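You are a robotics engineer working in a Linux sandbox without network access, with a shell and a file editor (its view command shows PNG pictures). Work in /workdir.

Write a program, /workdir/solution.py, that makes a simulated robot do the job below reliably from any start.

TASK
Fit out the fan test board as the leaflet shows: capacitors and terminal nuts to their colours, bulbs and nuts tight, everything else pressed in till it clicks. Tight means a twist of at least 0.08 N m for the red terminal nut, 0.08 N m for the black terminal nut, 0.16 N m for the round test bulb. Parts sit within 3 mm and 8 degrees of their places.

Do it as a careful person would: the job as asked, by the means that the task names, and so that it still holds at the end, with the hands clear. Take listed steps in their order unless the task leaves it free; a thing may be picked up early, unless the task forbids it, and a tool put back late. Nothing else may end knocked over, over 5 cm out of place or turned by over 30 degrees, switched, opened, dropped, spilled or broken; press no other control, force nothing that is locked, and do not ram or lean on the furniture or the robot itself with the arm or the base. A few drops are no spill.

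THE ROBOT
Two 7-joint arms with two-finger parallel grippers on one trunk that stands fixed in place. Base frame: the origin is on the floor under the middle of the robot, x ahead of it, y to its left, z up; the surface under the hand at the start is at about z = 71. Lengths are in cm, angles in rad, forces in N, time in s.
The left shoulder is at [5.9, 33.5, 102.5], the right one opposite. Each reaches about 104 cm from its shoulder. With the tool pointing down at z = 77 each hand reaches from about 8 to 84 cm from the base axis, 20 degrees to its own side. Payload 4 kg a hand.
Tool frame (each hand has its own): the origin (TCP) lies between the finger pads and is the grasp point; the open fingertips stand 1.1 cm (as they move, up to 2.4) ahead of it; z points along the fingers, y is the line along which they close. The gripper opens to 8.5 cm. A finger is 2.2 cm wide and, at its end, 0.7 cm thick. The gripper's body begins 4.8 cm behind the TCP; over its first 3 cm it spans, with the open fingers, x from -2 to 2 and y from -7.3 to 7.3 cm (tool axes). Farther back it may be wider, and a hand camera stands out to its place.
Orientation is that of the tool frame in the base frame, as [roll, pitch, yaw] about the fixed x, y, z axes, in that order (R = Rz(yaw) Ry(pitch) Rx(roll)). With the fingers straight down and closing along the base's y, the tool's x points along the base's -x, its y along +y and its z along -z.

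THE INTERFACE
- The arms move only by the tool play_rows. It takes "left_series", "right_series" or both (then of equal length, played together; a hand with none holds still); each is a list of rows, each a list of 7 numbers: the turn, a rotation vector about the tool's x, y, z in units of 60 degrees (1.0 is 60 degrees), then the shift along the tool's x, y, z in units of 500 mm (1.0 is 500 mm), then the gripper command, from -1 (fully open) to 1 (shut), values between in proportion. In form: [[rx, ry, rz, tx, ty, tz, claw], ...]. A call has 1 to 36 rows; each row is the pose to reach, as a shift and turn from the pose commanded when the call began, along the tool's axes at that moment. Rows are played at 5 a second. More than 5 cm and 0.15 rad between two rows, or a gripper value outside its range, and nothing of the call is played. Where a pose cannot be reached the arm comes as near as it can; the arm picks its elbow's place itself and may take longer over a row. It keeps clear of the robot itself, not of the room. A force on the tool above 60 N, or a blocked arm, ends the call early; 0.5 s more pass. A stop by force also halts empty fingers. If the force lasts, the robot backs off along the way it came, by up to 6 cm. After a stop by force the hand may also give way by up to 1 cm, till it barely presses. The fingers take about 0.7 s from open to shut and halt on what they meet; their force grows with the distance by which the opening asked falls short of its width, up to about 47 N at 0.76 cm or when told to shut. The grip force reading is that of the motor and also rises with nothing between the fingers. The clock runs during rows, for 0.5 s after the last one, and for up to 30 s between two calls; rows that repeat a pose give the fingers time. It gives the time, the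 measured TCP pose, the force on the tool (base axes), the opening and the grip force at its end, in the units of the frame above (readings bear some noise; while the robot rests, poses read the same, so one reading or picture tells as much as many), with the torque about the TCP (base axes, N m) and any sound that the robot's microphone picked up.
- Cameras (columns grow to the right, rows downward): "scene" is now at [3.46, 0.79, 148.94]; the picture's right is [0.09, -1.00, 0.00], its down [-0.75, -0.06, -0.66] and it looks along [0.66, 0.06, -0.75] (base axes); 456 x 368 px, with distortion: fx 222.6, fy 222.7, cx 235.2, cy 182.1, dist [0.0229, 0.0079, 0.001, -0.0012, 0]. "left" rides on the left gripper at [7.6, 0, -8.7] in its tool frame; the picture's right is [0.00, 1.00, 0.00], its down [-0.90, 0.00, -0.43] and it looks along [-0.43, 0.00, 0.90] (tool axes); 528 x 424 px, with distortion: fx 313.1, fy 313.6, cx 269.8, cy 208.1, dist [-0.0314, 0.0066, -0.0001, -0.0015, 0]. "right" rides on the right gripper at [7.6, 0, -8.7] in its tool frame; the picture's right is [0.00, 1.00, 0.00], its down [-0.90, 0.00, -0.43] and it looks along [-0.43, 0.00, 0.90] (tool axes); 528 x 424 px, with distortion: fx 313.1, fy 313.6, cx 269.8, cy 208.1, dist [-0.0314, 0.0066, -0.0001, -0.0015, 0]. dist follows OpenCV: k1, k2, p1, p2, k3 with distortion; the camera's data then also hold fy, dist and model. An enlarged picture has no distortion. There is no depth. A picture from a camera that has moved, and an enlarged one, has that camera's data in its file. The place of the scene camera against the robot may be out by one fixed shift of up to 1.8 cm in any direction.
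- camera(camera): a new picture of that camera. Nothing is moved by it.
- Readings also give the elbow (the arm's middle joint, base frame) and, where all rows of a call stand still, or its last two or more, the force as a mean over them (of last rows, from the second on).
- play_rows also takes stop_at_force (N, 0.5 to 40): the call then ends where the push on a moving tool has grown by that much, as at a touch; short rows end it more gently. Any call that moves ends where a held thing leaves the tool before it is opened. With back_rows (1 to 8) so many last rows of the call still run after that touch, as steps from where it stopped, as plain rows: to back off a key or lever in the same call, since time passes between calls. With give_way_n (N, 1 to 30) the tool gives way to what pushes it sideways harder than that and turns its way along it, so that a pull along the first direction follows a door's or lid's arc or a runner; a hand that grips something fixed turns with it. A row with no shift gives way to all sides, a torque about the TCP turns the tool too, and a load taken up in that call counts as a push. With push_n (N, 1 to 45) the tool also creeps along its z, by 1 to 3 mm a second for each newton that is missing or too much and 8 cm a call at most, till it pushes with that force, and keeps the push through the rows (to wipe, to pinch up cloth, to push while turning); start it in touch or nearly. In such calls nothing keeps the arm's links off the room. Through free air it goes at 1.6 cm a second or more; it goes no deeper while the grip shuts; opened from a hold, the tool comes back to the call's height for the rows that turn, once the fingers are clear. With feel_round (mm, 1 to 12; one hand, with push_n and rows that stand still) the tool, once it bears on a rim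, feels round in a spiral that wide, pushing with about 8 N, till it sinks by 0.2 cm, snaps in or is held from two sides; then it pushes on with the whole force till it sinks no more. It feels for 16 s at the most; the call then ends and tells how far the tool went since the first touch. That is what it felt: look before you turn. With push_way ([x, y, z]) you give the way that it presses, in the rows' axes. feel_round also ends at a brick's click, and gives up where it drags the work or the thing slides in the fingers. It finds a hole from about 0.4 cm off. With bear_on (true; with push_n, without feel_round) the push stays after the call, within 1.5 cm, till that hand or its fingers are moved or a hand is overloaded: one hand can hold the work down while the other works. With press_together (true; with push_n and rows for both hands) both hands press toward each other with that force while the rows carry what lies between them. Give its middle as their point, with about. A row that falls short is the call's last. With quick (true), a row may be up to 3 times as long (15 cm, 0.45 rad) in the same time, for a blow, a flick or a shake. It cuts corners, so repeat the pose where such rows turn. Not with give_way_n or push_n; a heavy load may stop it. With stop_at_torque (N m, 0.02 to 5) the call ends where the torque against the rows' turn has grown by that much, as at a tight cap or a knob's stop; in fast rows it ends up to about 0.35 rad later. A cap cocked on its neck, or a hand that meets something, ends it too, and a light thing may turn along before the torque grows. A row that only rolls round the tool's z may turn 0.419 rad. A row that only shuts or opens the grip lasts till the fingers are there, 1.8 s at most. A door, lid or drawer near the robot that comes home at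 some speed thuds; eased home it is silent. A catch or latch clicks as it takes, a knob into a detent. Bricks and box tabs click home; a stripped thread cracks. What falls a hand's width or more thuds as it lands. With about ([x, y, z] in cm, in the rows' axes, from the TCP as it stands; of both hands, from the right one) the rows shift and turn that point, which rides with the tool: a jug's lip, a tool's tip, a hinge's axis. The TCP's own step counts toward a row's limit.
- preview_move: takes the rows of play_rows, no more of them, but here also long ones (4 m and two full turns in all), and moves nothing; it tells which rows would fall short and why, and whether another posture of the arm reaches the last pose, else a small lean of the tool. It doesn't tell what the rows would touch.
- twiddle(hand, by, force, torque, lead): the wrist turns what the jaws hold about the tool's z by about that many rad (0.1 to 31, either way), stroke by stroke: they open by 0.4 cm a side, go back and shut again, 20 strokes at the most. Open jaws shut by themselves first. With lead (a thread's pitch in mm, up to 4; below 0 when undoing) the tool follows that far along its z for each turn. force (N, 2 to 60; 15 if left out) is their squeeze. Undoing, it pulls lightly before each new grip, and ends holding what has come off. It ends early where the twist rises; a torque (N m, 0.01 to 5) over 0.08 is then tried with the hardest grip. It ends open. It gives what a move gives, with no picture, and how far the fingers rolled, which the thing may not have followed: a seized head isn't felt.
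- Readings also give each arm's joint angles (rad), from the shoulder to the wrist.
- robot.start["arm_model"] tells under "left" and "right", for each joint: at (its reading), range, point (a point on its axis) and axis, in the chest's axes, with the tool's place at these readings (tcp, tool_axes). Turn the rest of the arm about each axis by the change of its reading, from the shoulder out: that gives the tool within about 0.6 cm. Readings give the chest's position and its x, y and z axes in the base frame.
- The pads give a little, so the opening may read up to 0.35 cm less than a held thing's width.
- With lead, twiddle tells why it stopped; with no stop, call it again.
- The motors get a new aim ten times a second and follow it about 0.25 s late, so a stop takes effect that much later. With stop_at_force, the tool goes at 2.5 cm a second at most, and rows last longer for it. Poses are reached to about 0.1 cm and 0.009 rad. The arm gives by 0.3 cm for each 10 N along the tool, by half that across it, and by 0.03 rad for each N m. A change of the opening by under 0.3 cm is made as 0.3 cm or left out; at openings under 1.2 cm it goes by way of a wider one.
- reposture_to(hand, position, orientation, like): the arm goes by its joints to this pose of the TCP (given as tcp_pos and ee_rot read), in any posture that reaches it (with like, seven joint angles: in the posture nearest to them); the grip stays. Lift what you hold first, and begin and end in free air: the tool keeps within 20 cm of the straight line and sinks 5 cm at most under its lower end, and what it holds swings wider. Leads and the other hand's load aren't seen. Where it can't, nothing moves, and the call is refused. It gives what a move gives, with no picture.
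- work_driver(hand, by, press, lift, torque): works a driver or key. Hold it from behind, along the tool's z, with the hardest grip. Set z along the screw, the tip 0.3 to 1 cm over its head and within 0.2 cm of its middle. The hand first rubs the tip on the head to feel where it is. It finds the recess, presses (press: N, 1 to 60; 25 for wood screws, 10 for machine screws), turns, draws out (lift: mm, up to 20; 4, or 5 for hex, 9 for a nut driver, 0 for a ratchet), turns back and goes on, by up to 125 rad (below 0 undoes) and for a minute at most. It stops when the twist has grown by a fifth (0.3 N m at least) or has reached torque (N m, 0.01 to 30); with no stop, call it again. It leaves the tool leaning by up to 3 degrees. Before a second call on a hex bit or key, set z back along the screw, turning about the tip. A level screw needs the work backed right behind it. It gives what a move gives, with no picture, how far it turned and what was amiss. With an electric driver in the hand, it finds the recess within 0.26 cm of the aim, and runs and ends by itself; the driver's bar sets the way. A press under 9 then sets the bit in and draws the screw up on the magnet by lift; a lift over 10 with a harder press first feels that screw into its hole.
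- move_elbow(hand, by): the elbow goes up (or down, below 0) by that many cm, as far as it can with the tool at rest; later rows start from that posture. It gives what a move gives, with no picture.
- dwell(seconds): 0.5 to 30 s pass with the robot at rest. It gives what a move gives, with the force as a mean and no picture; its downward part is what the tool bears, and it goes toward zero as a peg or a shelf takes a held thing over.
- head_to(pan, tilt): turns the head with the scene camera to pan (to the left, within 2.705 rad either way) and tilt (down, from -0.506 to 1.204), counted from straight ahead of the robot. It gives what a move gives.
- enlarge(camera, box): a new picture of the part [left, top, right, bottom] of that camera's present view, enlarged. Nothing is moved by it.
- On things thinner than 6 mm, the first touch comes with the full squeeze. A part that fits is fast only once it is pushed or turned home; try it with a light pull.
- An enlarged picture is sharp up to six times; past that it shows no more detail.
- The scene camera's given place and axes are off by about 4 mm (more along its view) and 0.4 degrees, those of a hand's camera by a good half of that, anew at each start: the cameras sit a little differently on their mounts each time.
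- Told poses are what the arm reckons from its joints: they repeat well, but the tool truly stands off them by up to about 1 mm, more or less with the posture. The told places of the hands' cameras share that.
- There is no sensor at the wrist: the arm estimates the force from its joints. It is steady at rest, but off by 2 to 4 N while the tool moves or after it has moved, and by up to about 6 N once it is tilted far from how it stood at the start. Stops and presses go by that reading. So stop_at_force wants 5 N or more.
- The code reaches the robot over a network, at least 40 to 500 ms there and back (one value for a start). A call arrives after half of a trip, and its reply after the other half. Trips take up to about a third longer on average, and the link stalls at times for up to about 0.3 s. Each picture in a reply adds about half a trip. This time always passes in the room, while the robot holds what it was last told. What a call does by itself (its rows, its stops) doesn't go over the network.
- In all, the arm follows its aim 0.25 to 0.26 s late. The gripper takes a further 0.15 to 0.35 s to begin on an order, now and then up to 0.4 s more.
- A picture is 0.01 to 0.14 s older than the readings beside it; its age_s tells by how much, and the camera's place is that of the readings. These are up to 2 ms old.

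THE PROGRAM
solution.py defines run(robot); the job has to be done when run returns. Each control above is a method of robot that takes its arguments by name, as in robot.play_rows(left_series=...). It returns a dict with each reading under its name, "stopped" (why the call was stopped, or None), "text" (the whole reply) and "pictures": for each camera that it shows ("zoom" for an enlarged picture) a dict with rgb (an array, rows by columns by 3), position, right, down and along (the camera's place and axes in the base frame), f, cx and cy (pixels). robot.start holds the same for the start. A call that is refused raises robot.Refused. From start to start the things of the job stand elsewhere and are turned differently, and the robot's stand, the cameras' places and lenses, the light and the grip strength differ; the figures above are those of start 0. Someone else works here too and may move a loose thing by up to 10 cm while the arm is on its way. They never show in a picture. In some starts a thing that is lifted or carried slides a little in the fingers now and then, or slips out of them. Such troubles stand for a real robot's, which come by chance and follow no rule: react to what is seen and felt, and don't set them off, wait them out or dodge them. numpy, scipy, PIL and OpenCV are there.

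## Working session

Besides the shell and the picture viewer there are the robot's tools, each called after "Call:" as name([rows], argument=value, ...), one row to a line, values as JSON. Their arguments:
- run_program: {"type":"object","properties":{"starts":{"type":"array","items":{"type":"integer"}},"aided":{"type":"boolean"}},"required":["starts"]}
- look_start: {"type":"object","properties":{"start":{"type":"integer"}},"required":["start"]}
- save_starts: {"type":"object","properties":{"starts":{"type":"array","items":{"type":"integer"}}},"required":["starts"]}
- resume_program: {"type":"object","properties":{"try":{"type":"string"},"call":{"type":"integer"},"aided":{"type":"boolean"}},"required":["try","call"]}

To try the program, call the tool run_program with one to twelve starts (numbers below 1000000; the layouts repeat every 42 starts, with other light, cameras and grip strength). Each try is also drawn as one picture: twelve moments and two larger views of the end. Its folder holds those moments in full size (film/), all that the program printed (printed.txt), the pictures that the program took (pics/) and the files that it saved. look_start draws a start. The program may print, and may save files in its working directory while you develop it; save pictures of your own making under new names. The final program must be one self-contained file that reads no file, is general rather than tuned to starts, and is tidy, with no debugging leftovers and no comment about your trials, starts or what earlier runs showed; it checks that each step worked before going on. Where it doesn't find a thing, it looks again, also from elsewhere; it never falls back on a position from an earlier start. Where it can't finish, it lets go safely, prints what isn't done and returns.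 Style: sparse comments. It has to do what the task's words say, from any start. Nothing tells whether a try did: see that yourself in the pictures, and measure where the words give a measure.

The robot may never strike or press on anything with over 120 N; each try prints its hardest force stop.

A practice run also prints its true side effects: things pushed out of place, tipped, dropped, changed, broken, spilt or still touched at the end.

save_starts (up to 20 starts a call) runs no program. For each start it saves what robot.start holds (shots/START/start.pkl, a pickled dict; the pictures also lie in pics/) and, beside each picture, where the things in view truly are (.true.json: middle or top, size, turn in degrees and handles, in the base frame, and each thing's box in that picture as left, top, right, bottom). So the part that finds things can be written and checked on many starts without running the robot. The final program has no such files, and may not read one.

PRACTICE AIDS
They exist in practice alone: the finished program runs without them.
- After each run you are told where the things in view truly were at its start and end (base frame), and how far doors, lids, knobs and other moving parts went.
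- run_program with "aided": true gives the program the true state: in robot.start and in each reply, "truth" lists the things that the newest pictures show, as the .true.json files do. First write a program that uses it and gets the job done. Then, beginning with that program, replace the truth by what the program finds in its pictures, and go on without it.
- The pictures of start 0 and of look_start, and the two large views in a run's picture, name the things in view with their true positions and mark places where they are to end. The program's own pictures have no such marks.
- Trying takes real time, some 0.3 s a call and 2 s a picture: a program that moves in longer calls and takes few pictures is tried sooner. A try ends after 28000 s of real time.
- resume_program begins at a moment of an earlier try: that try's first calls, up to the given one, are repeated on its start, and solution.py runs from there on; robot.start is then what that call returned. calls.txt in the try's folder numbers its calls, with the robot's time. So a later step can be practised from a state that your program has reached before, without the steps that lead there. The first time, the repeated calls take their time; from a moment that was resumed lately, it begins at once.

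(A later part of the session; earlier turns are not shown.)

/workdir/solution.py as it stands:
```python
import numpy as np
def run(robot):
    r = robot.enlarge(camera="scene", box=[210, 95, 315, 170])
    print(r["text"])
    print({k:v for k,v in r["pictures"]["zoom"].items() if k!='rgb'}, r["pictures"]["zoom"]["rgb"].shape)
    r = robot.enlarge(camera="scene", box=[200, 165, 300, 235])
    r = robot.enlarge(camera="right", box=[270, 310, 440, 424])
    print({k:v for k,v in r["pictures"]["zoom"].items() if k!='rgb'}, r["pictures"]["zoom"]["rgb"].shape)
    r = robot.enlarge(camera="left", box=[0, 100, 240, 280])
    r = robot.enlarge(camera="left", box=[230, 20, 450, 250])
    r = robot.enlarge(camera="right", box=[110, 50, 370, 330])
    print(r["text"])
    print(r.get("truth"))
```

View /workdir/runs/003_start0/pics/001_zoom.png

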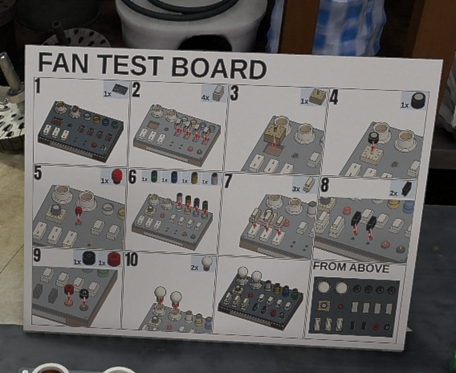

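View /workdir/runs/003_start0/pics/002_zoom.png

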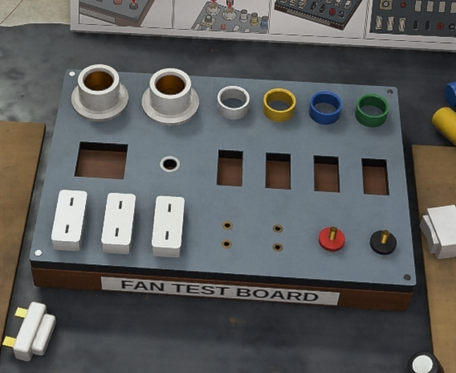

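View /workdir/runs/003_start0/pics/004_zoom.png

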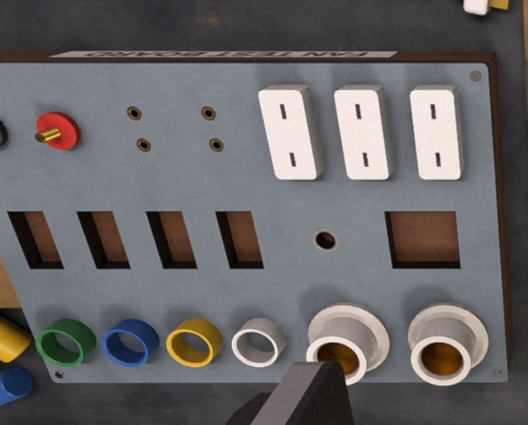

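View /workdir/runs/003_start0/pics/005_zoom.png

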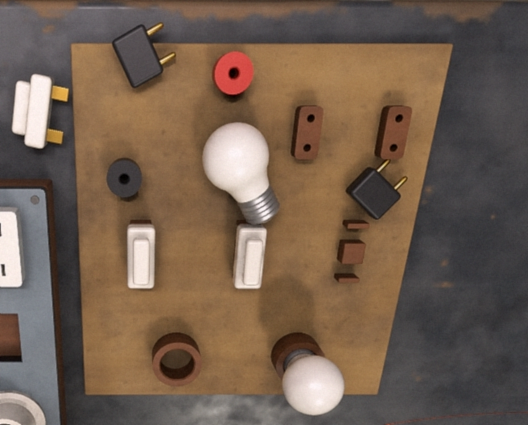

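View /workdir/runs/003_start0/film.png

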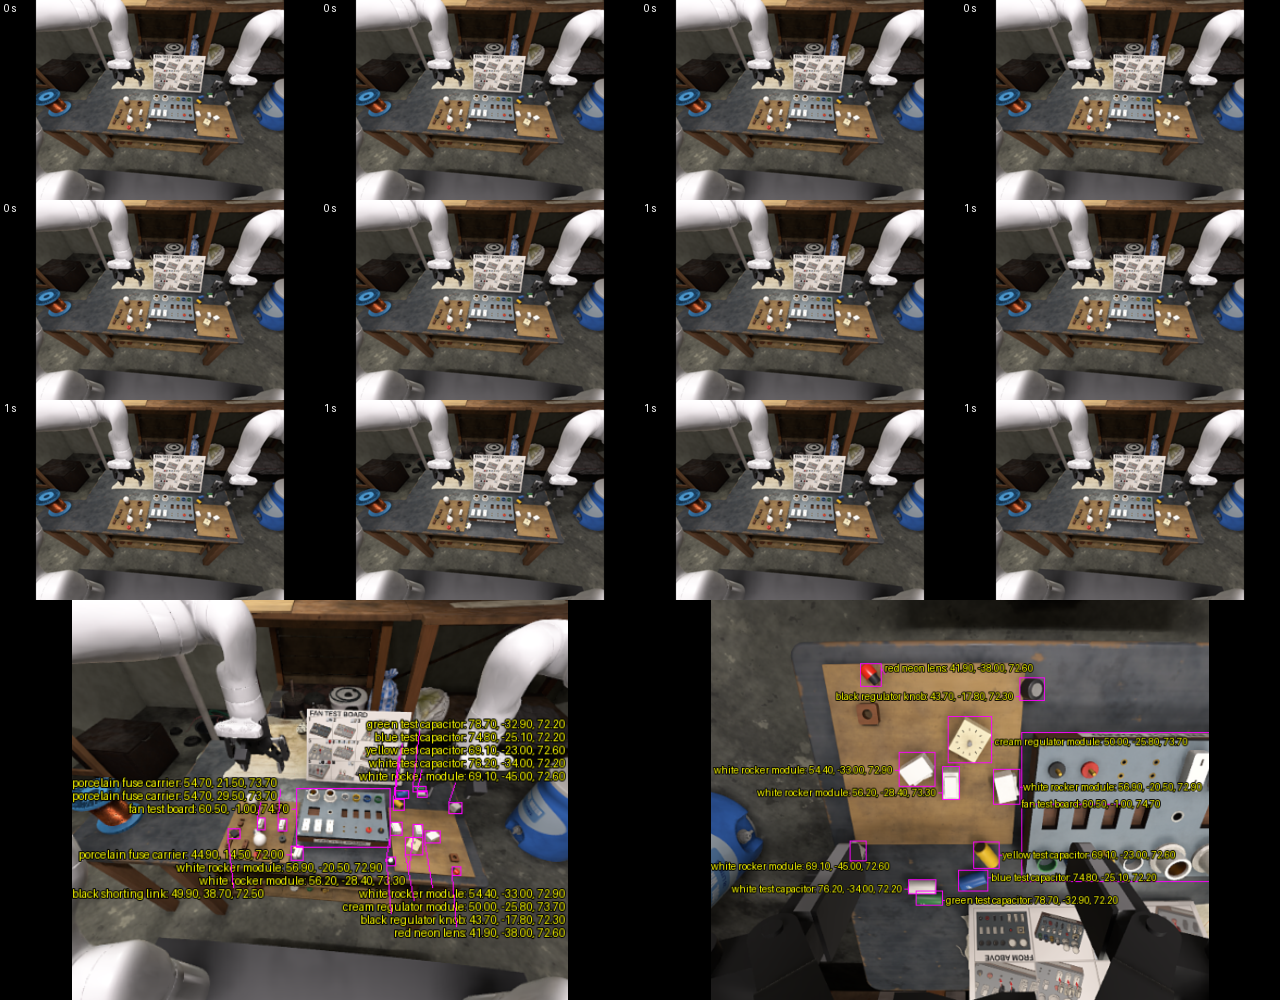

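```bash
cd /workdir && mkdir -p tmp && python3 - <<'EOF'
import pickle, numpy as np, cv2
def ortho(p, z, x0,x1,y0,y1,s):
    xs=np.arange(x1,x0,-1/s); ys=np.arange(y1,y0,-1/s)
    X,Y=np.meshgrid(xs,ys,indexing='ij')
    P=np.stack([X,Y,np.full_like(X,z)],-1)-p['position']
    c=np.stack([P@p['right'],P@p['down'],P@p['along']],-1)
    u=c[...,0]/c[...,2]; v=c[...,1]/c[...,2]
    k1,k2,p1,p2,k3=p['dist']; r2=u*u+v*v; d=1+k1*r2+k2*r2*r2
    uu=u*d+2*p1*u*v+p2*(r2+2*u*u); vv=v*d+p1*(r2+2*v*v)+2*p2*u*v
    return cv2.remap(p['rgb'],(uu*p['f']+p['cx']).astype('f4'),(vv*p['fy']+p['cy']).astype('f4'),cv2.INTER_CUBIC)
ims=[]
for s in range(20):
    d=pickle.load(open(f'shots/{s}/start.pkl','rb'))
    im=ortho(d['pictures']['scene'],71.5,20,105,-65,70,3)
    cv2.putText(im,str(s),(5,20),0,0.7,(255,255,0),2)
    ims.append(im)
g=np.vstack([np.hstack(ims[i*4:i*4+4]) for i in range(5)])
cv2.imwrite('tmp/a.png',g[...,::-1]); print(g.shape)
EOF
pip list 2>/dev/null; which gcc g++ cc
```

```text
(1275, 1620, 3)which: no gcc in (/usr/local/sbin:/usr/local/bin:/usr/sbin:/usr/bin:/sbin:/bin)
which: no g++ in (/usr/local/sbin:/usr/local/bin:/usr/sbin:/usr/bin:/sbin:/bin)
which: no cc in (/usr/local/sbin:/usr/local/bin:/usr/sbin:/usr/bin:/sbin:/bin)
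```

View /workdir/tmp/a.png

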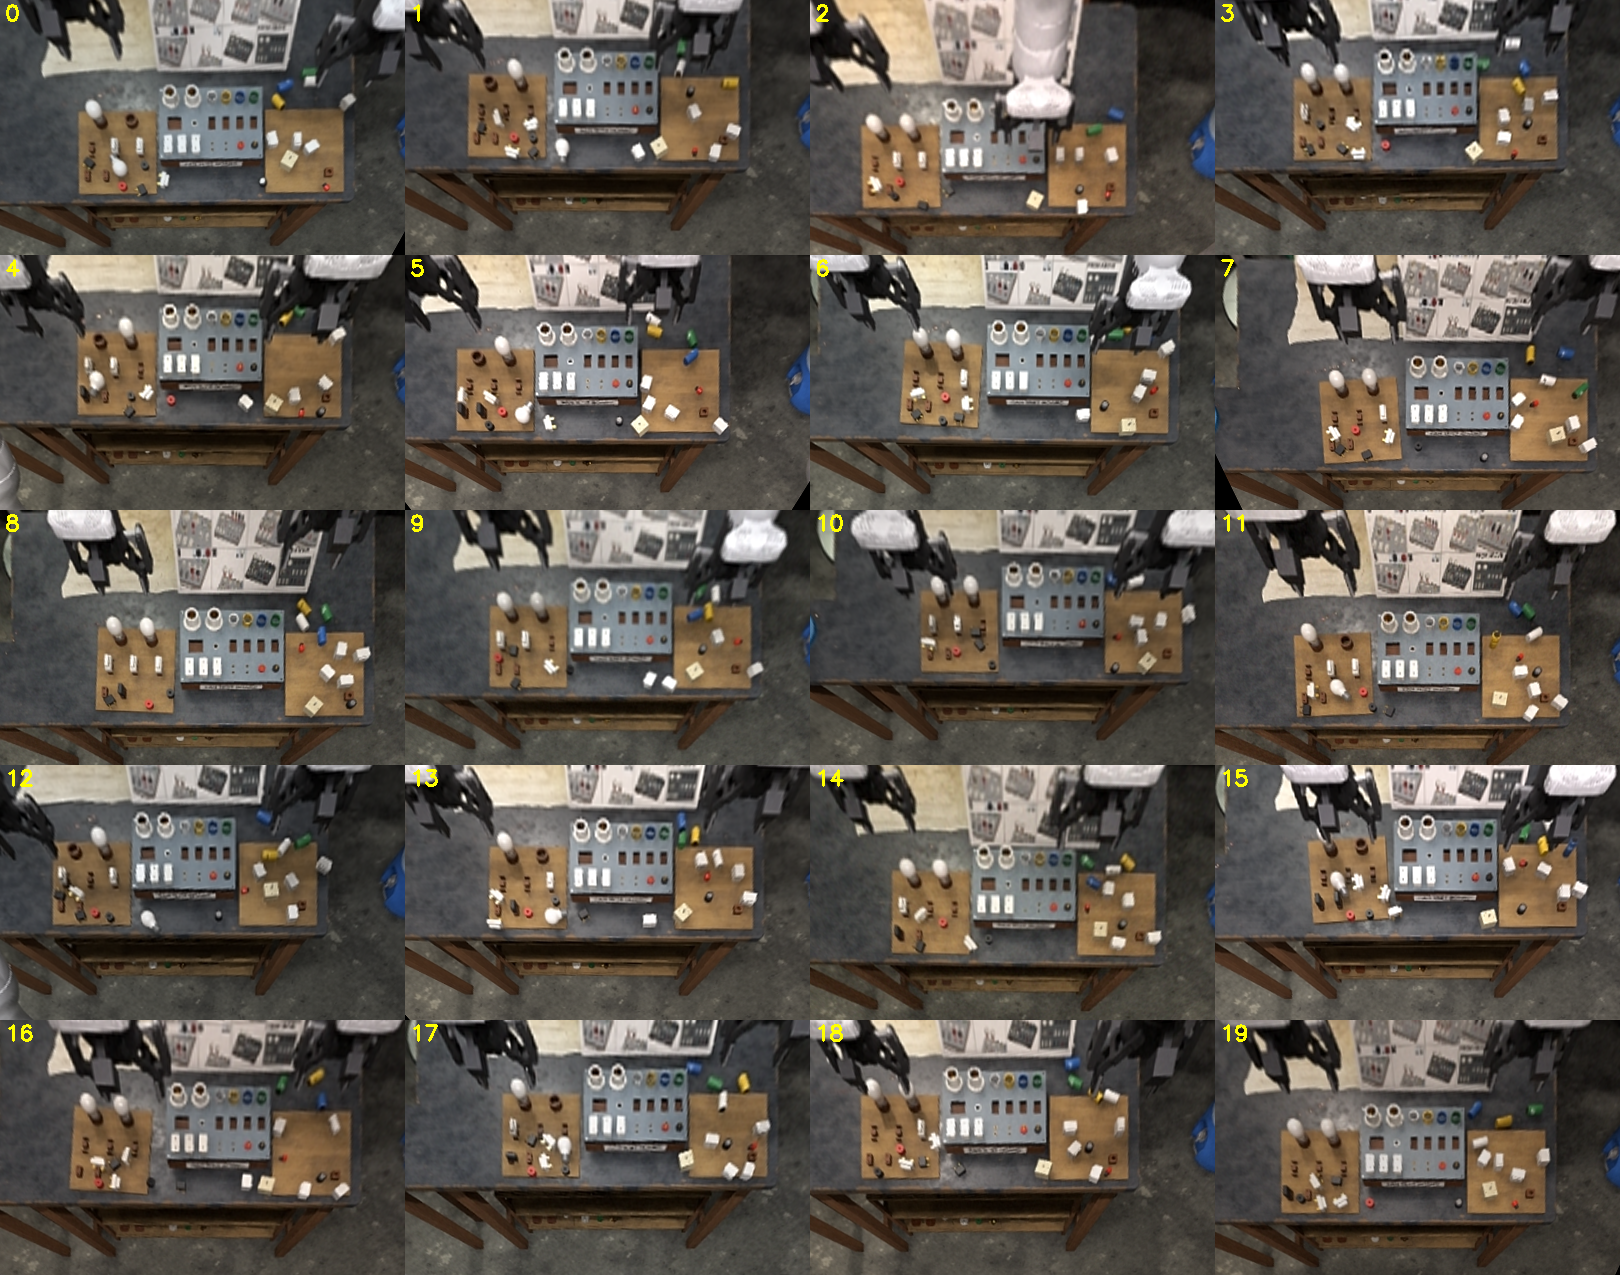

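```bash
cd /workdir && mkdir -p dev && python3 -c "
import pkgutil; print(sorted(m.name for m in pkgutil.iter_modules() if 'site-packages' in str(getattr(m.module_finder,'path',''))))"; cat > dev/mini.py <<'EOF'
import numpy as np, pickle
from scipy.spatial.transform import Rotation as Rot
def pose(R, p):
    T = np.eye(4); T[:3,:3] = R; T[:3,3] = p; return T
def rv(v): return Rot.from_rotvec(v).as_matrix()
def Rx(a): return rv([a,0,0])
def Ry(a): return rv([0,a,0])
def Rz(a): return rv([0,0,a])
DOWN = np.diag([-1.,1.,-1.])
D = np.pi/180
CAM_P = np.array([7.6,0,-8.7]); CAM_R = np.array([[0,1,0],[-0.9026,0,-0.4304],[-0.4304,0,0.9026]]).T
def meas(r, h): return pose(Rot.from_euler('xyz', r[h+'_ee_rot']).as_matrix(), r[h+'_tcp_pos'])
class Bot:
    def __init__(s, robot):
        s.r = robot; s.last = robot.start
        s.cmd = {h: meas(robot.start, h) for h in ('left','right')}
        s.claw = {'left': -1., 'right': -1.}
        s.n = 0
    def row(s, h, T, claw):
        d = np.linalg.inv(s.cmd[h]) @ T
        return [float(x) for x in (*(Rot.from_matrix(d[:3,:3]).as_rotvec()/(np.pi/3)), *(d[:3,3]/50), claw)]
    def path(s, A, B, dp=4.5, da=0.14):
        w = Rot.from_matrix(A[:3,:3].T@B[:3,:3]).as_rotvec()
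        n = int(max(1, np.ceil(np.linalg.norm(B[:3,3]-A[:3,3])/dp), np.ceil(np.linalg.norm(w)/da)))
        return [pose(A[:3,:3]@rv(w*k/n), A[:3,3]+(B[:3,3]-A[:3,3])*k/n) for k in range(1,n+1)]
    def play(s, h, Ts, claw=None, **kw):
        if claw is not None: s.claw[h] = claw
        for i in range(0, len(Ts), 36):
            ch = Ts[i:i+36]
            r = s.r.play_rows(**{h+'_series': [s.row(h,T,s.claw[h]) for T in ch]}, **kw)
            s.last = r
            s.cmd[h] = ch[-1]
            if r['stopped'] or kw.get('push_n'):
                s.cmd[h] = meas(r,h); break
        return r
    def move(s, h, T, claw=None, dp=4.5, **kw):
        return s.play(h, s.path(s.cmd[h], T, dp), claw, **kw)
    def grip(s, h, w, n=1):
        return s.play(h, [s.cmd[h]]*n, float(np.clip(1-2*w/8.5,-1,1)))
    def look_from(s, h, target, dist, R):
        "camera axis through target"
        along = R@CAM_R[:,2]
        return s.move(h, pose(R, np.array(target)-along*dist-R@CAM_P))
    def show(s, h, tag=''):
        r = s.last
        e = np.linalg.inv(s.cmd[h])@meas(r,h)
        print(tag, 't',r['time'], r[h+'_tcp_pos'], 'err', e[:3,3].round(2), Rot.from_matrix(e[:3,:3]).as_rotvec().round(3), 'F', r[h+'_contact_force'], 'M', r[h+'_moment'], 'w', r[h+'_gripper_width'], r[h+'_grasp_force'], 'stopped', r['stopped'], r[h+'_joint angles'])
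EOF
cat dev/mini.py > solution.py; cat >> solution.py <<'EOF'
def run(robot):
    b = Bot(robot)
    # leaflet panels
    for box in ([215,110,265,150],[260,112,312,152],[214,135,264,170],[260,135,312,170]):
        robot.enlarge(camera='scene', box=box)
    R = Ry(25.5*D)@DOWN
    r = b.look_from('left', [52,30,72], 28, R); print(r['text']); print(list(r['pictures'].keys()), [k for k in r]); b.show('left')
    r = robot.camera(camera='left'); print(r['text'], list(r['pictures'].keys()), [k for k in r])
    r = b.look_from('right', [55,-28,72], 28, R); b.show('right')
    r = robot.camera(camera='right')
    r = b.look_from('right', [60.5,-1,75], 30, R); b.show('right')
    r = robot.camera(camera='right')
    b.move('right', pose(Ry(-40*D)@DOWN, [66,-3,96])); b.show('right')
    r = robot.camera(camera='right')
    for bx in ([100,60,300,220],[260,60,460,220],[100,160,300,320],[260,160,460,320]):
        robot.enlarge(camera='right', box=bx)
EOF
```

```text
['OpenGL', 'PIL', 'absl', 'etils', 'fsspec', 'glfw', 'importlib_resources', 'mujoco', 'numpy', 'scipy', 'typing_extensions', 'zipp']
```

Call:
run_program(starts=[0], aided=true)

```text
start 0: the program ran to its end; ended at 11 s after 16 calls; force stops 0; side effects: none; picture: runs/004_start0/film.png
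truly, at the start (base frame, cm): fan test board middle [60.5, -1.0, 74.7], turned -90.0 degrees; white rocker module middle [56.9, -20.5, 72.9], turned 101.0 degrees; white rocker module middle [56.2, -28.4, 73.3], turned -90.0 degrees; white rocker module middle [54.4, -33.0, 72.9], turned 37.0 degrees; white rocker module middle [69.1, -45.0, 72.6], turned -49.0 degrees; cream regulator module middle [50.0, -25.8, 73.7], turned -30.0 degrees; black regulator knob middle [43.7, -17.8, 72.3], turned -19.0 degrees; red neon lens middle [41.9, -38.0, 72.6], turned -53.0 degrees; white test capacitor middle [76.2, -34.0, 72.2], turned -2.0 degrees; yellow test capacitor middle [69.1, -23.0, 72.6], turned -26.0 degrees; blue test capacitor middle [74.8, -25.1, 72.2], turned -158.0 degrees; green test capacitor middle [78.7, -32.9, 72.2], turned 176.0 degrees; porcelain fuse carrier middle [44.9, 14.5, 72.0], turned -101.0 degrees; porcelain fuse carrier middle [54.7, 29.5, 73.7], turned -90.0 degrees; porcelain fuse carrier middle [54.7, 21.5, 73.7], turned -90.0 degrees; black shorting link middle [49.9, 38.7, 72.5], turned 153.0 degrees
truly, at the end (base frame, cm): fan test board middle [60.5, -1.0, 74.7], turned -90.0 degrees; white rocker module middle [56.9, -20.5, 72.9], turned 101.0 degrees; white rocker module middle [56.2, -28.4, 73.3], turned -90.0 degrees; white rocker module middle [54.4, -33.0, 72.9], turned 37.0 degrees; white rocker module middle [69.1, -45.0, 72.6], turned -49.0 degrees; cream regulator module middle [50.0, -25.8, 73.7], turned -30.0 degrees; black regulator knob middle [43.7, -17.8, 72.3], turned -19.0 degrees; red neon lens middle [41.9, -38.0, 72.6], turned -53.0 degrees; white test capacitor middle [76.2, -34.0, 72.2], turned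 -2.0 degrees; yellow test capacitor middle [69.1, -23.0, 72.6], turned -26.0 degrees; blue test capacitor middle [74.8, -25.1, 72.2], turned -158.0 degrees; green test capacitor middle [78.7, -32.9, 72.2], turned 176.0 degrees; porcelain fuse carrier middle [44.9, 14.5, 72.0], turned -101.0 degrees; porcelain fuse carrier middle [54.7, 29.5, 73.7], turned -90.0 degrees; porcelain fuse carrier middle [54.7, 21.5, 73.7], turned -90.0 degrees; black shorting link middle [49.9, 38.7, 72.5], turned 153.0 degrees
time: 2.2
left_tcp_pos: [55.13, 29.98, 88.98]
left_ee_rot: [-3.135, -0.443, -3.142]
left_contact_force: [0.1, 0.8, 4.4]
left_moment: [-0.07, -0.15, -0.02]
left_gripper_width: 8.51
left_grasp_force: 0.3
left_joint angles: [-0.204, 0.991, -0.62, 1.018, 0.384, 1.691, 2.815]
left_elbow: [40.1, 40.72, 125.79]
right_tcp_pos: [47.56, -26.42, 103.01]
right_ee_rot: [3.141, 0.002, 3.138]
right_contact_force: [-1.2, -0.1, 0.8]
right_moment: [0.09, -0.22, 0.05]
right_gripper_width: 8.51
right_grasp_force: 0.0
right_joint angles: [-0.637, 0.651, -1.391, 1.545, 0.644, 1.482, 2.365]
right_elbow: [25.49, -48.7, 136.3]
left joints allow a turn about the tool's z of: [0.524, -6.283]
chest position: [-0.02, -0.02, 102.49]
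chest axes: [[1.0, 0.0, 0.0001], [0.0, 1.0, 0.0001], [-0.0001, -0.0001, 1.0]]
head pan, tilt: [0.087, 0.848]
[] ['stopped', 'text', 'time', 'left_tcp_pos', 'left_ee_rot', 'left_contact_force', 'left_moment', 'left_gripper_width', 'left_grasp_force', 'left_joint angles', 'left_elbow', 'right_tcp_pos', 'right_ee_rot', 'right_contact_force', 'right_moment', 'right_gripper_width', 'right_grasp_force', 'right_joint angles', 'right_elbow', "left joints allow a turn about the tool's z of", 'chest position', 'chest axes', 'head pan, tilt', 'truth', 'pictures']
 t 2.2 [55.13, 29.98, 88.98] err [ 0.03 -0.02 -0.1 ] [ 0.006 -0.002  0.   ] F [0.1, 0.8, 4.4] M [-0.07, -0.15, -0.02] w 8.51 0.3 stopped None [-0.204, 0.991, -0.62, 1.018, 0.384, 1.691, 2.815]
taken ['left'] ['stopped', 'text', 'taken', 'truth', 'pictures']
 t 4.0 [58.07, -27.93, 88.8] err [0.01 0.07 0.09] [ 0.005  0.002 -0.002] F [-0.7, 0.1, -1.2] M [-0.03, 0.04, 0.27] w 8.51 0.2 stopped None [-0.223, 1.189, -1.058, 0.822, 0.742, 1.89, 2.648]
 t 6.9 [60.84, -13.58, 91.46] err [  1.47 -12.58   3.38] [ 0.    -0.009 -0.001] F [-0.3, 0.3, -0.4] M [0.08, 0.1, 0.36] w 8.51 0.0 stopped None [0.255, 1.21, -0.169, 0.302, 0.016, 2.047, 2.8]
 t 9.8 [63.15, -15.63, 93.66] err [  3.69 -12.63  -0.04] [-0.008 -0.007  0.   ] F [1.2, 0.4, 0.4] M [0.19, 0.33, -0.04] w 8.51 0.0 stopped None [0.719, 0.487, 0.401, 1.918, 0.614, 0.136, 2.138]
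```

```bash
cd /workdir && ls runs/004_start0/pics/*.png; cat > dev/mont.py <<'EOF'
import sys, cv2, numpy as np
def mont(ims, cols, out='/workdir/tmp/a.png', scale=1.0, labels=None):
    ims=[cv2.resize(i,None,fx=scale,fy=scale,interpolation=cv2.INTER_CUBIC if scale>1 else cv2.INTER_AREA) if scale!=1 else i.copy() for i in ims]
    H=max(i.shape[0] for i in ims); W=max(i.shape[1] for i in ims)
    rows=-(-len(ims)//cols)
    g=np.zeros((rows*H,cols*W,3),'u1')
    for k,i in enumerate(ims):
        y,x=k//cols*H,k%cols*W
        g[y:y+i.shape[0],x:x+i.shape[1]]=i
        if labels: cv2.putText(g,str(labels[k]),(x+3,y+14),0,0.45,(0,255,255),1,cv2.LINE_AA)
    cv2.imwrite(out,g)
if __name__=='__main__':
    cols=int(sys.argv[1]); sc=float(sys.argv[2]); fs=sys.argv[3:]
    mont([cv2.imread(f) for f in fs],cols,scale=sc,labels=[f.split('/')[-1][:-4] for f in fs])
EOF
python3 dev/mont.py 2 1.5 runs/004_start0/pics/00[1-4]_zoom.png
```

```text
runs/004_start0/pics/000_left.png
runs/004_start0/pics/000_right.png
runs/004_start0/pics/000_scene.png
runs/004_start0/pics/001_zoom.png
runs/004_start0/pics/002_zoom.png
runs/004_start0/pics/003_zoom.png
runs/004_start0/pics/004_zoom.png
runs/004_start0/pics/006_left.png
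runs/004_start0/pics/008_right.png
runs/004_start0/pics/011_right.png
runs/004_start0/pics/013_right.png
runs/004_start0/pics/014_zoom.png
runs/004_start0/pics/015_zoom.png
runs/004_start0/pics/016_zoom.png
runs/004_start0/pics/017_zoom.png
```

View /workdir/tmp/a.png

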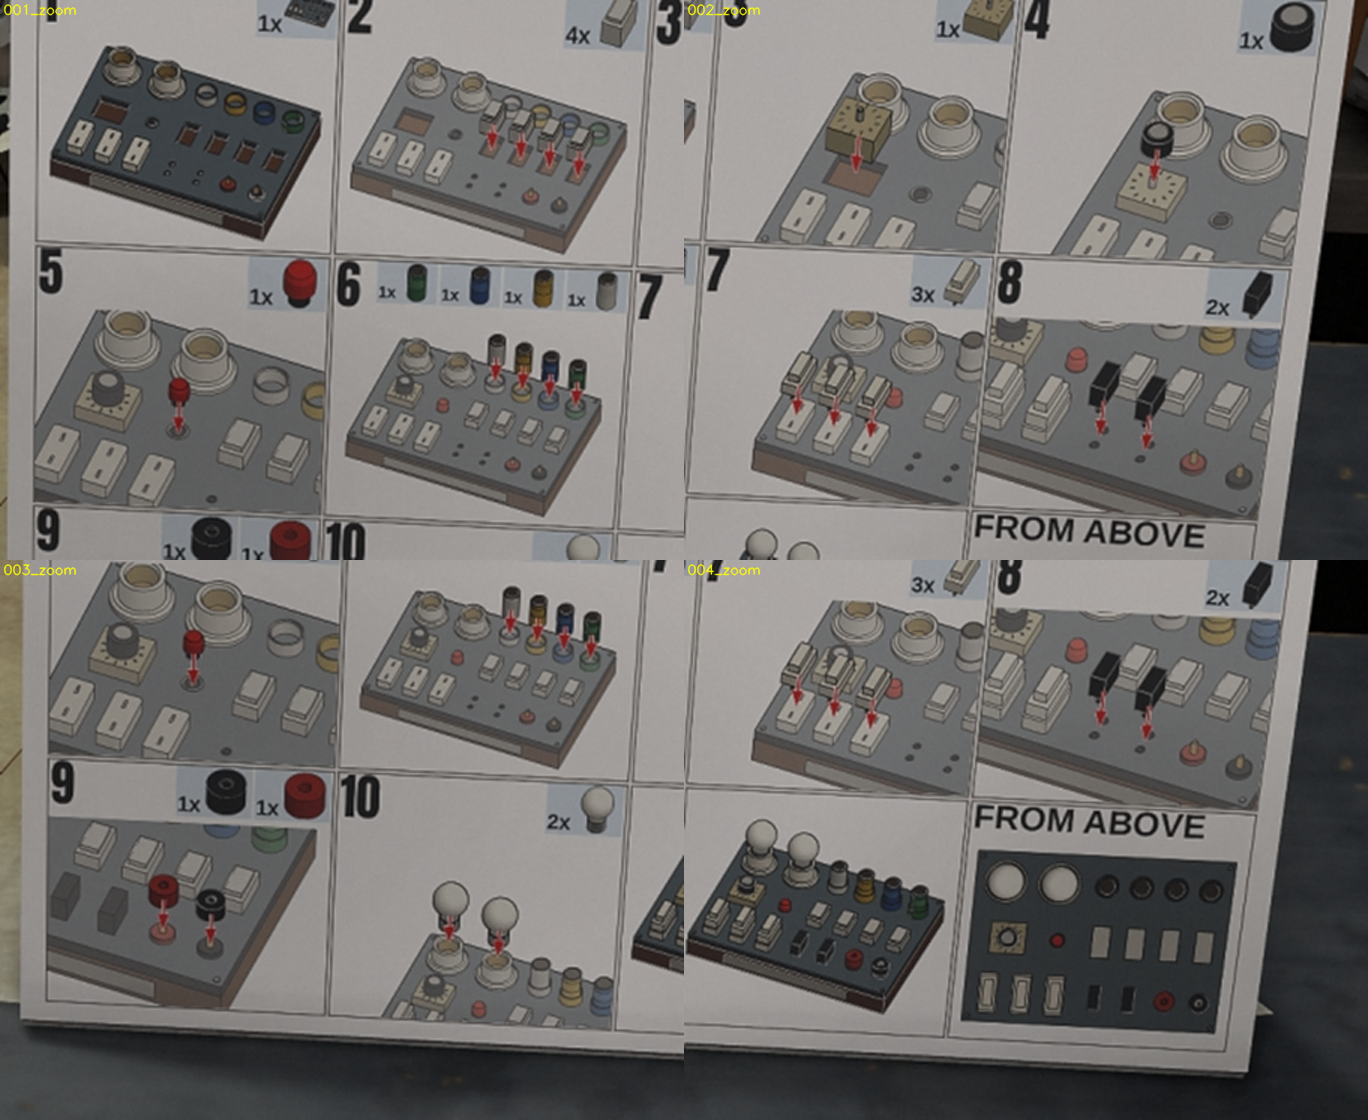

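```bash
cd /workdir && python3 dev/mont.py 2 1.4 runs/004_start0/pics/006_left.png runs/004_start0/pics/008_right.png runs/004_start0/pics/011_right.png runs/004_start0/pics/013_right.png; cat runs/004_start0/calls.txt; MUJOCO_GL=osmesa python3 -c "
import mujoco; print(mujoco.__version__)
m=mujoco.MjModel.from_xml_string('<mujoco><worldbody><light/><geom size=\"1\"/></worldbody></mujoco>')
r=mujoco.Renderer(m,100,100); print('ok')" 2>&1 | tail -2;  MUJOCO_GL=egl python3 -c "
import mujoco; print(mujoco.__version__)
m=mujoco.MjModel.from_xml_string('<mujoco><worldbody><light/><geom size=\"1\"/></worldbody></mujoco>')
r=mujoco.Renderer(m,100,100); print('ok')" 2>&1 | tail -2; lscpu | egrep 'Model name|Flags' | cut -c1-900
```

```text
1 0.1 s enlarge
2 0.2 s enlarge
3 0.4 s enlarge
4 0.6 s enlarge
5 2.2 s play_rows
6 2.3 s camera
7 4.0 s play_rows
8 4.1 s camera
9 6.9 s play_rows
10 7.0 s camera
11 9.8 s play_rows
12 9.9 s camera
13 10.1 s enlarge
14 10.2 s enlarge
15 10.4 s enlarge
16 10.5 s enlarge
                                        ^^^^^^^^^^^^^^^^
AttributeError: 'NoneType' object has no attribute 'glGetError'
                         ^^^^^^^^^^^^^^^^^^^^^^^^^^^^^^
AttributeError: 'NoneType' object has no attribute 'eglQueryString'bash: lscpu: command not found
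```

View /workdir/tmp/a.png

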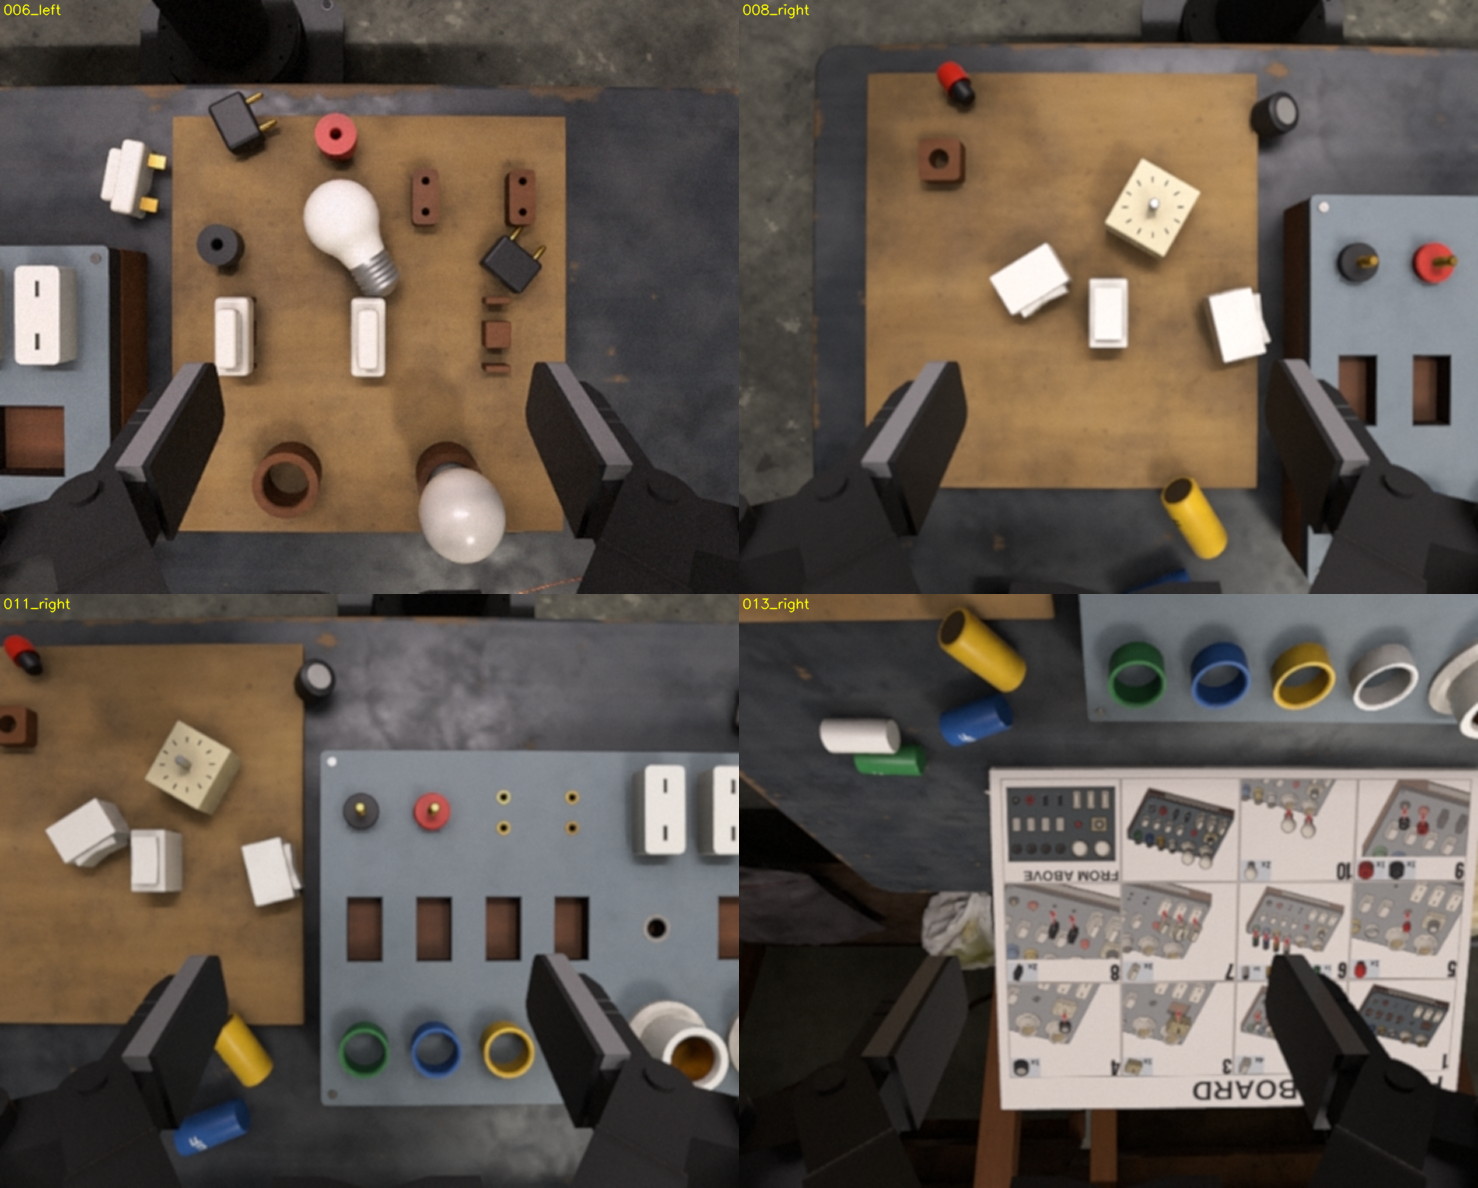

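```bash
cd /workdir && python3 - <<'EOF'
import json
for s in range(20):
    t=json.load(open(f'/workdir/shots/{s}/pics/000_scene.true.json'))['things'][0]
    print(s,t['name'],t['centre'],t['yaw'])
EOF
cat >> dev/mini.py <<'EOF'
def cam_pose(T): return T[:3,:3]@CAM_R, T[:3,3]+T[:3,:3]@CAM_P
def zoom_on(b, h, P, size, tag):
    R, p = cam_pose(b.cmd[h]); c = R.T@(np.array(P)-p)
    u, v = 313*c[0]/c[2]+269.8, 313*c[1]/c[2]+208; s = size/c[2]*313/2
    box = [max(0,u-s*1.245), max(0,v-s), min(528,u+s*1.245), min(424,v+s)]
    if box[2]-box[0] < 20 or box[3]-box[1] < 20: return
    r = b.r.enlarge(camera=h, box=[int(x) for x in box])
    pickle.dump(r['pictures']['zoom'], open(f'z_{tag}.pkl','wb'))
    return r
def shot(b, h, tag):
    r = b.r.camera(camera=h)
    pickle.dump(r['pictures'][h], open(f'z_{tag}.pkl','wb'))
    return r
EOF
cat dev/mini.py > solution.py; cat >> solution.py <<'EOF'
import time
def run(robot):
    b = Bot(robot)
    t0=time.time()
    pv = robot.preview_move(right_series=[b.row('right', pose(DOWN,[80,0,85]), -1)]); print(pv)
    pv = robot.preview_move(right_series=[b.row('right', pose(DOWN,[60,-20,85]), -1)]); print(pv)
    RT = dict(rockA=[56.9,-20.5,72.9], rockB=[56.2,-28.4,73.3], reg=[50,-25.8,73.7], knob=[43.7,-17.8,72.3], lens=[41.9,-38,72.6], lhold=[46,-38.7,72.5], rockD=[69.1,-45,72.6], capY=[69.1,-23,72.6], capB=[74.8,-25.1,72.2])
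    LT = dict(fuseA=[44.9,14.5,72], fuseB=[54.7,21.5,73.7], linkA=[49.9,38.7,72.5], linkB=[41.5,22.5,72.5], nutR=[42.3,28.2,72.5], nutK=[48.8,21,72.5], bulb=[48.3,29,74], fhold=[54.7,37.5,72.5], khold=[46,36.5,72.5], bhold=[63,25.5,73], bulbB=[63,34.5,77])
    for h, T, c in (('right',RT,[52,-29,72]), ('left',LT,[50,28,72])):
        for k,(R,dist) in enumerate([(Ry(25.5*D)@DOWN,28), (Ry(-15*D)@DOWN,30), (Rz(-90*D)@Ry(-15*D)@DOWN,30)]):
            b.look_from(h, c, dist, R); b.show(h)
            b.play(h,[b.cmd[h]]*2)
            shot(b,h,f'{h}_{k}')
            for n,P in T.items(): zoom_on(b,h,P,8 if 'bulb' in n else 6,f'{n}_{k}')
            print('real', time.time()-t0)
EOF
```

```text
0 fan test board [60.5, -1.0, 74.7] -90.0
1 fan test board [70.5, 4.0, 74.7] -90.0
2 fan test board [55.5, 9.0, 74.7] -90.0
3 fan test board [70.5, -1.0, 74.7] -90.0
4 fan test board [70.5, -1.0, 74.7] -90.0
5 fan test board [65.5, 9.0, 74.7] -90.0
6 fan test board [65.5, -6.0, 74.7] -90.0
7 fan test board [55.5, -11.0, 74.7] -90.0
8 fan test board [55.5, -6.0, 74.7] -90.0
9 fan test board [65.5, -1.0, 74.7] -90.0
10 fan test board [70.5, -11.0, 74.7] -90.0
11 fan test board [55.5, -1.0, 74.7] -90.0
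12 fan test board [70.5, 9.0, 74.7] -90.0
13 fan test board [70.5, -1.0, 74.7] -90.0
14 fan test board [60.5, -1.0, 74.7] -90.0
15 fan test board [70.5, -6.0, 74.7] -90.0
16 fan test board [65.5, -1.0, 74.7] -90.0
17 fan test board [70.5, -6.0, 74.7] -90.0
18 fan test board [70.5, 9.0, 74.7] -90.0
19 fan test board [60.5, 4.0, 74.7] -90.0
```

Call:
run_program(starts=[0])

```text
start 0: the program ran to its end; ended at 31 s after 79 calls; force stops 0; side effects: none; picture: runs/005_start0/film.png
truly, at the start (base frame, cm): fan test board middle [60.5, -1.0, 74.7], turned -90.0 degrees; white rocker module middle [56.9, -20.5, 72.9], turned 101.0 degrees; white rocker module middle [56.2, -28.4, 73.3], turned -90.0 degrees; white rocker module middle [54.4, -33.0, 72.9], turned 37.0 degrees; white rocker module middle [69.1, -45.0, 72.6], turned -49.0 degrees; cream regulator module middle [50.0, -25.8, 73.7], turned -30.0 degrees; black regulator knob middle [43.7, -17.8, 72.3], turned -19.0 degrees; red neon lens middle [41.9, -38.0, 72.6], turned -53.0 degrees; white test capacitor middle [76.2, -34.0, 72.2], turned -2.0 degrees; yellow test capacitor middle [69.1, -23.0, 72.6], turned -26.0 degrees; blue test capacitor middle [74.8, -25.1, 72.2], turned -158.0 degrees; green test capacitor middle [78.7, -32.9, 72.2], turned 176.0 degrees; porcelain fuse carrier middle [44.9, 14.5, 72.0], turned -101.0 degrees; porcelain fuse carrier middle [54.7, 29.5, 73.7], turned -90.0 degrees; porcelain fuse carrier middle [54.7, 21.5, 73.7], turned -90.0 degrees; black shorting link middle [49.9, 38.7, 72.5], turned 153.0 degrees
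truly, at the end (base frame, cm): fan test board middle [60.5, -1.0, 74.7], turned -90.0 degrees; white rocker module middle [56.9, -20.5, 72.9], turned 101.0 degrees; white rocker module middle [56.2, -28.4, 73.3], turned -90.0 degrees; white rocker module middle [54.4, -33.0, 72.9], turned 37.0 degrees; white rocker module middle [69.1, -45.0, 72.6], turned -49.0 degrees; cream regulator module middle [50.0, -25.8, 73.7], turned -30.0 degrees; black regulator knob middle [43.7, -17.8, 72.3], turned -19.0 degrees; red neon lens middle [41.9, -38.0, 72.6], turned -53.0 degrees; white test capacitor middle [76.2, -34.0, 72.2], turned -2.0 degrees; yellow test capacitor middle [69.1, -23.0, 72.6], turned -26.0 degrees; blue test capacitor middle [74.8, -25.1, 72.2], turned -158.0 degrees; green test capacitor middle [78.7, -32.9, 72.2], turned 176.0 degrees; porcelain fuse carrier middle [44.9, 14.5, 72.0], turned -101.0 degrees; porcelain fuse carrier middle [54.7, 29.5, 73.7], turned -90.0 degrees; porcelain fuse carrier middle [54.7, 21.5, 73.7], turned -90.0 degrees; black shorting link middle [49.9, 38.7, 72.5], turned 153.0 degrees
{'stopped': None, 'text': 'right hand would fall short: row 1 (row 1: joint 4 at its end (1 is at the shoulder); short by 10.8 cm and 0.0 rad; no clear posture reaches the last pose from here; it does with the tool turned by [0.367, -0.367, 0.0] rad about the base axes)', 'right hand would fall short': 'row 1 (row 1: joint 4 at its end (1 is at the shoulder); short by 10.8 cm and 0.0 rad; no clear posture reaches the last pose from here; it does with the tool turned by [0.367, -0.367, 0.0] rad about the base axes)', 'pictures': {}}
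{'stopped': None, 'text': 'every row is in reach', 'every row is in reach': '', 'pictures': {}}
 t 1.7 [55.05, -28.99, 88.8] err [0.03 0.01 0.1 ] [0.003 0.002 0.001] F [-1.1, 0.3, -0.6] M [0.04, -0.17, 0.36] w 8.51 0.0 stopped None [-0.311, 1.14, -1.08, 1.009, 0.714, 1.815, 2.585]
real 6.664875507354736
 t 6.2 [42.08, -29.03, 88.4] err [ 0.03 -0.03 -0.03] [ 0.002 -0.     0.002] F [0.7, -0.5, 0.2] M [0.43, 0.19, 0.16] w 8.51 0.1 stopped None [-0.791, 0.574, -1.29, 2.244, 1.073, 0.757, 1.929]
real 13.398205041885376
 t 12.1 [51.91, -19.16, 88.32] err [-0.03 -0.09  0.07] [ 0.    -0.002 -0.001] F [-0.5, 0.3, 2.0] M [0.1, 0.04, 0.4] w 8.51 0.1 stopped None [0.028, 0.764, -0.726, 1.524, 0.726, 1.276, 0.618]
real 21.074308156967163
 t 16.3 [53.06, 27.96, 88.89] err [ 0.06 -0.04  0.01] [0.001 0.005 0.001] F [0.7, 2.1, 1.4] M [-0.16, 0.06, 0.18] w 8.51 0.0 stopped None [-0.192, 0.958, -0.632, 1.108, 0.365, 1.646, 2.765]
real 28.597488164901733
 t 21.6 [40.1, 28.01, 88.42] err [ 0.    0.01 -0.04] [-0.004  0.002 -0.001] F [0.2, 1.9, 0.7] M [-0.24, -0.01, -0.04] w 8.51 0.2 stopped None [-0.51, 0.304, -0.843, 2.297, 0.693, 0.48, 2.265]
real 36.630765438079834
 t 28.0 [46.95, 34.81, 88.39] err [-2.98 -3.05  0.78] [-0.125 -0.003 -0.467] F [-0.8, 1.1, 2.5] M [-0.07, 0.01, -0.11] w 8.51 0.1 stopped None [-0.77, 1.723, -2.311, 1.958, 1.449, 2.046, 3.058]
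real 45.30693793296814
```

```bash
cd /workdir && ls runs/005_start0 | head -80 | tr '\n' ' '; cat > dev/zm.py <<'EOF'
import sys,pickle,cv2,numpy as np
sys.path.insert(0,'/workdir/dev')
from mont import mont
d=sys.argv[1]; cols=int(sys.argv[2]); sc=float(sys.argv[3]); names=sys.argv[4:]
ims=[];lab=[]
import os
for n in names:
    f=f'{d}/z_{n}.pkl'
    ims.append(pickle.load(open(f,'rb'))['rgb'][...,::-1] if os.path.exists(f) else np.zeros((10,10,3),'u1')); lab.append(n)
mont(ims,cols,scale=sc,labels=lab)
EOF
python3 dev/zm.py runs/005_start0 3 0.9 {rockA,rockB,reg}_{0,1,2}
```

```text
calls.txt film film.png pics printed.txt solution.py z_bhold_0.pkl z_bhold_1.pkl z_bhold_2.pkl z_bulbB_0.pkl z_bulbB_1.pkl z_bulbB_2.pkl z_bulb_0.pkl z_bulb_1.pkl z_bulb_2.pkl z_capB_1.pkl z_capB_2.pkl z_capY_0.pkl z_capY_1.pkl z_capY_2.pkl z_fhold_0.pkl z_fhold_1.pkl z_fhold_2.pkl z_fuseA_0.pkl z_fuseA_1.pkl z_fuseA_2.pkl z_fuseB_0.pkl z_fuseB_1.pkl z_fuseB_2.pkl z_khold_0.pkl z_khold_1.pkl z_khold_2.pkl z_knob_0.pkl z_knob_1.pkl z_knob_2.pkl z_left_0.pkl z_left_1.pkl z_left_2.pkl z_lens_0.pkl z_lens_1.pkl z_lens_2.pkl z_lhold_0.pkl z_lhold_1.pkl z_lhold_2.pkl z_linkA_0.pkl z_linkA_1.pkl z_linkA_2.pkl z_linkB_0.pkl z_linkB_1.pkl z_linkB_2.pkl z_nutK_0.pkl z_nutK_1.pkl z_nutK_2.pkl z_nutR_0.pkl z_nutR_1.pkl z_nutR_2.pkl z_reg_0.pkl z_reg_1.pkl z_reg_2.pkl z_right_0.pkl z_right_1.pkl z_right_2.pkl z_rockA_0.pkl z_rockA_1.pkl z_rockA_2.pkl z_rockB_0.pkl z_rockB_1.pkl z_rockB_2.pkl z_rockD_0.pkl z_rockD_1.pkl z_rockD_2.pkl 
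```

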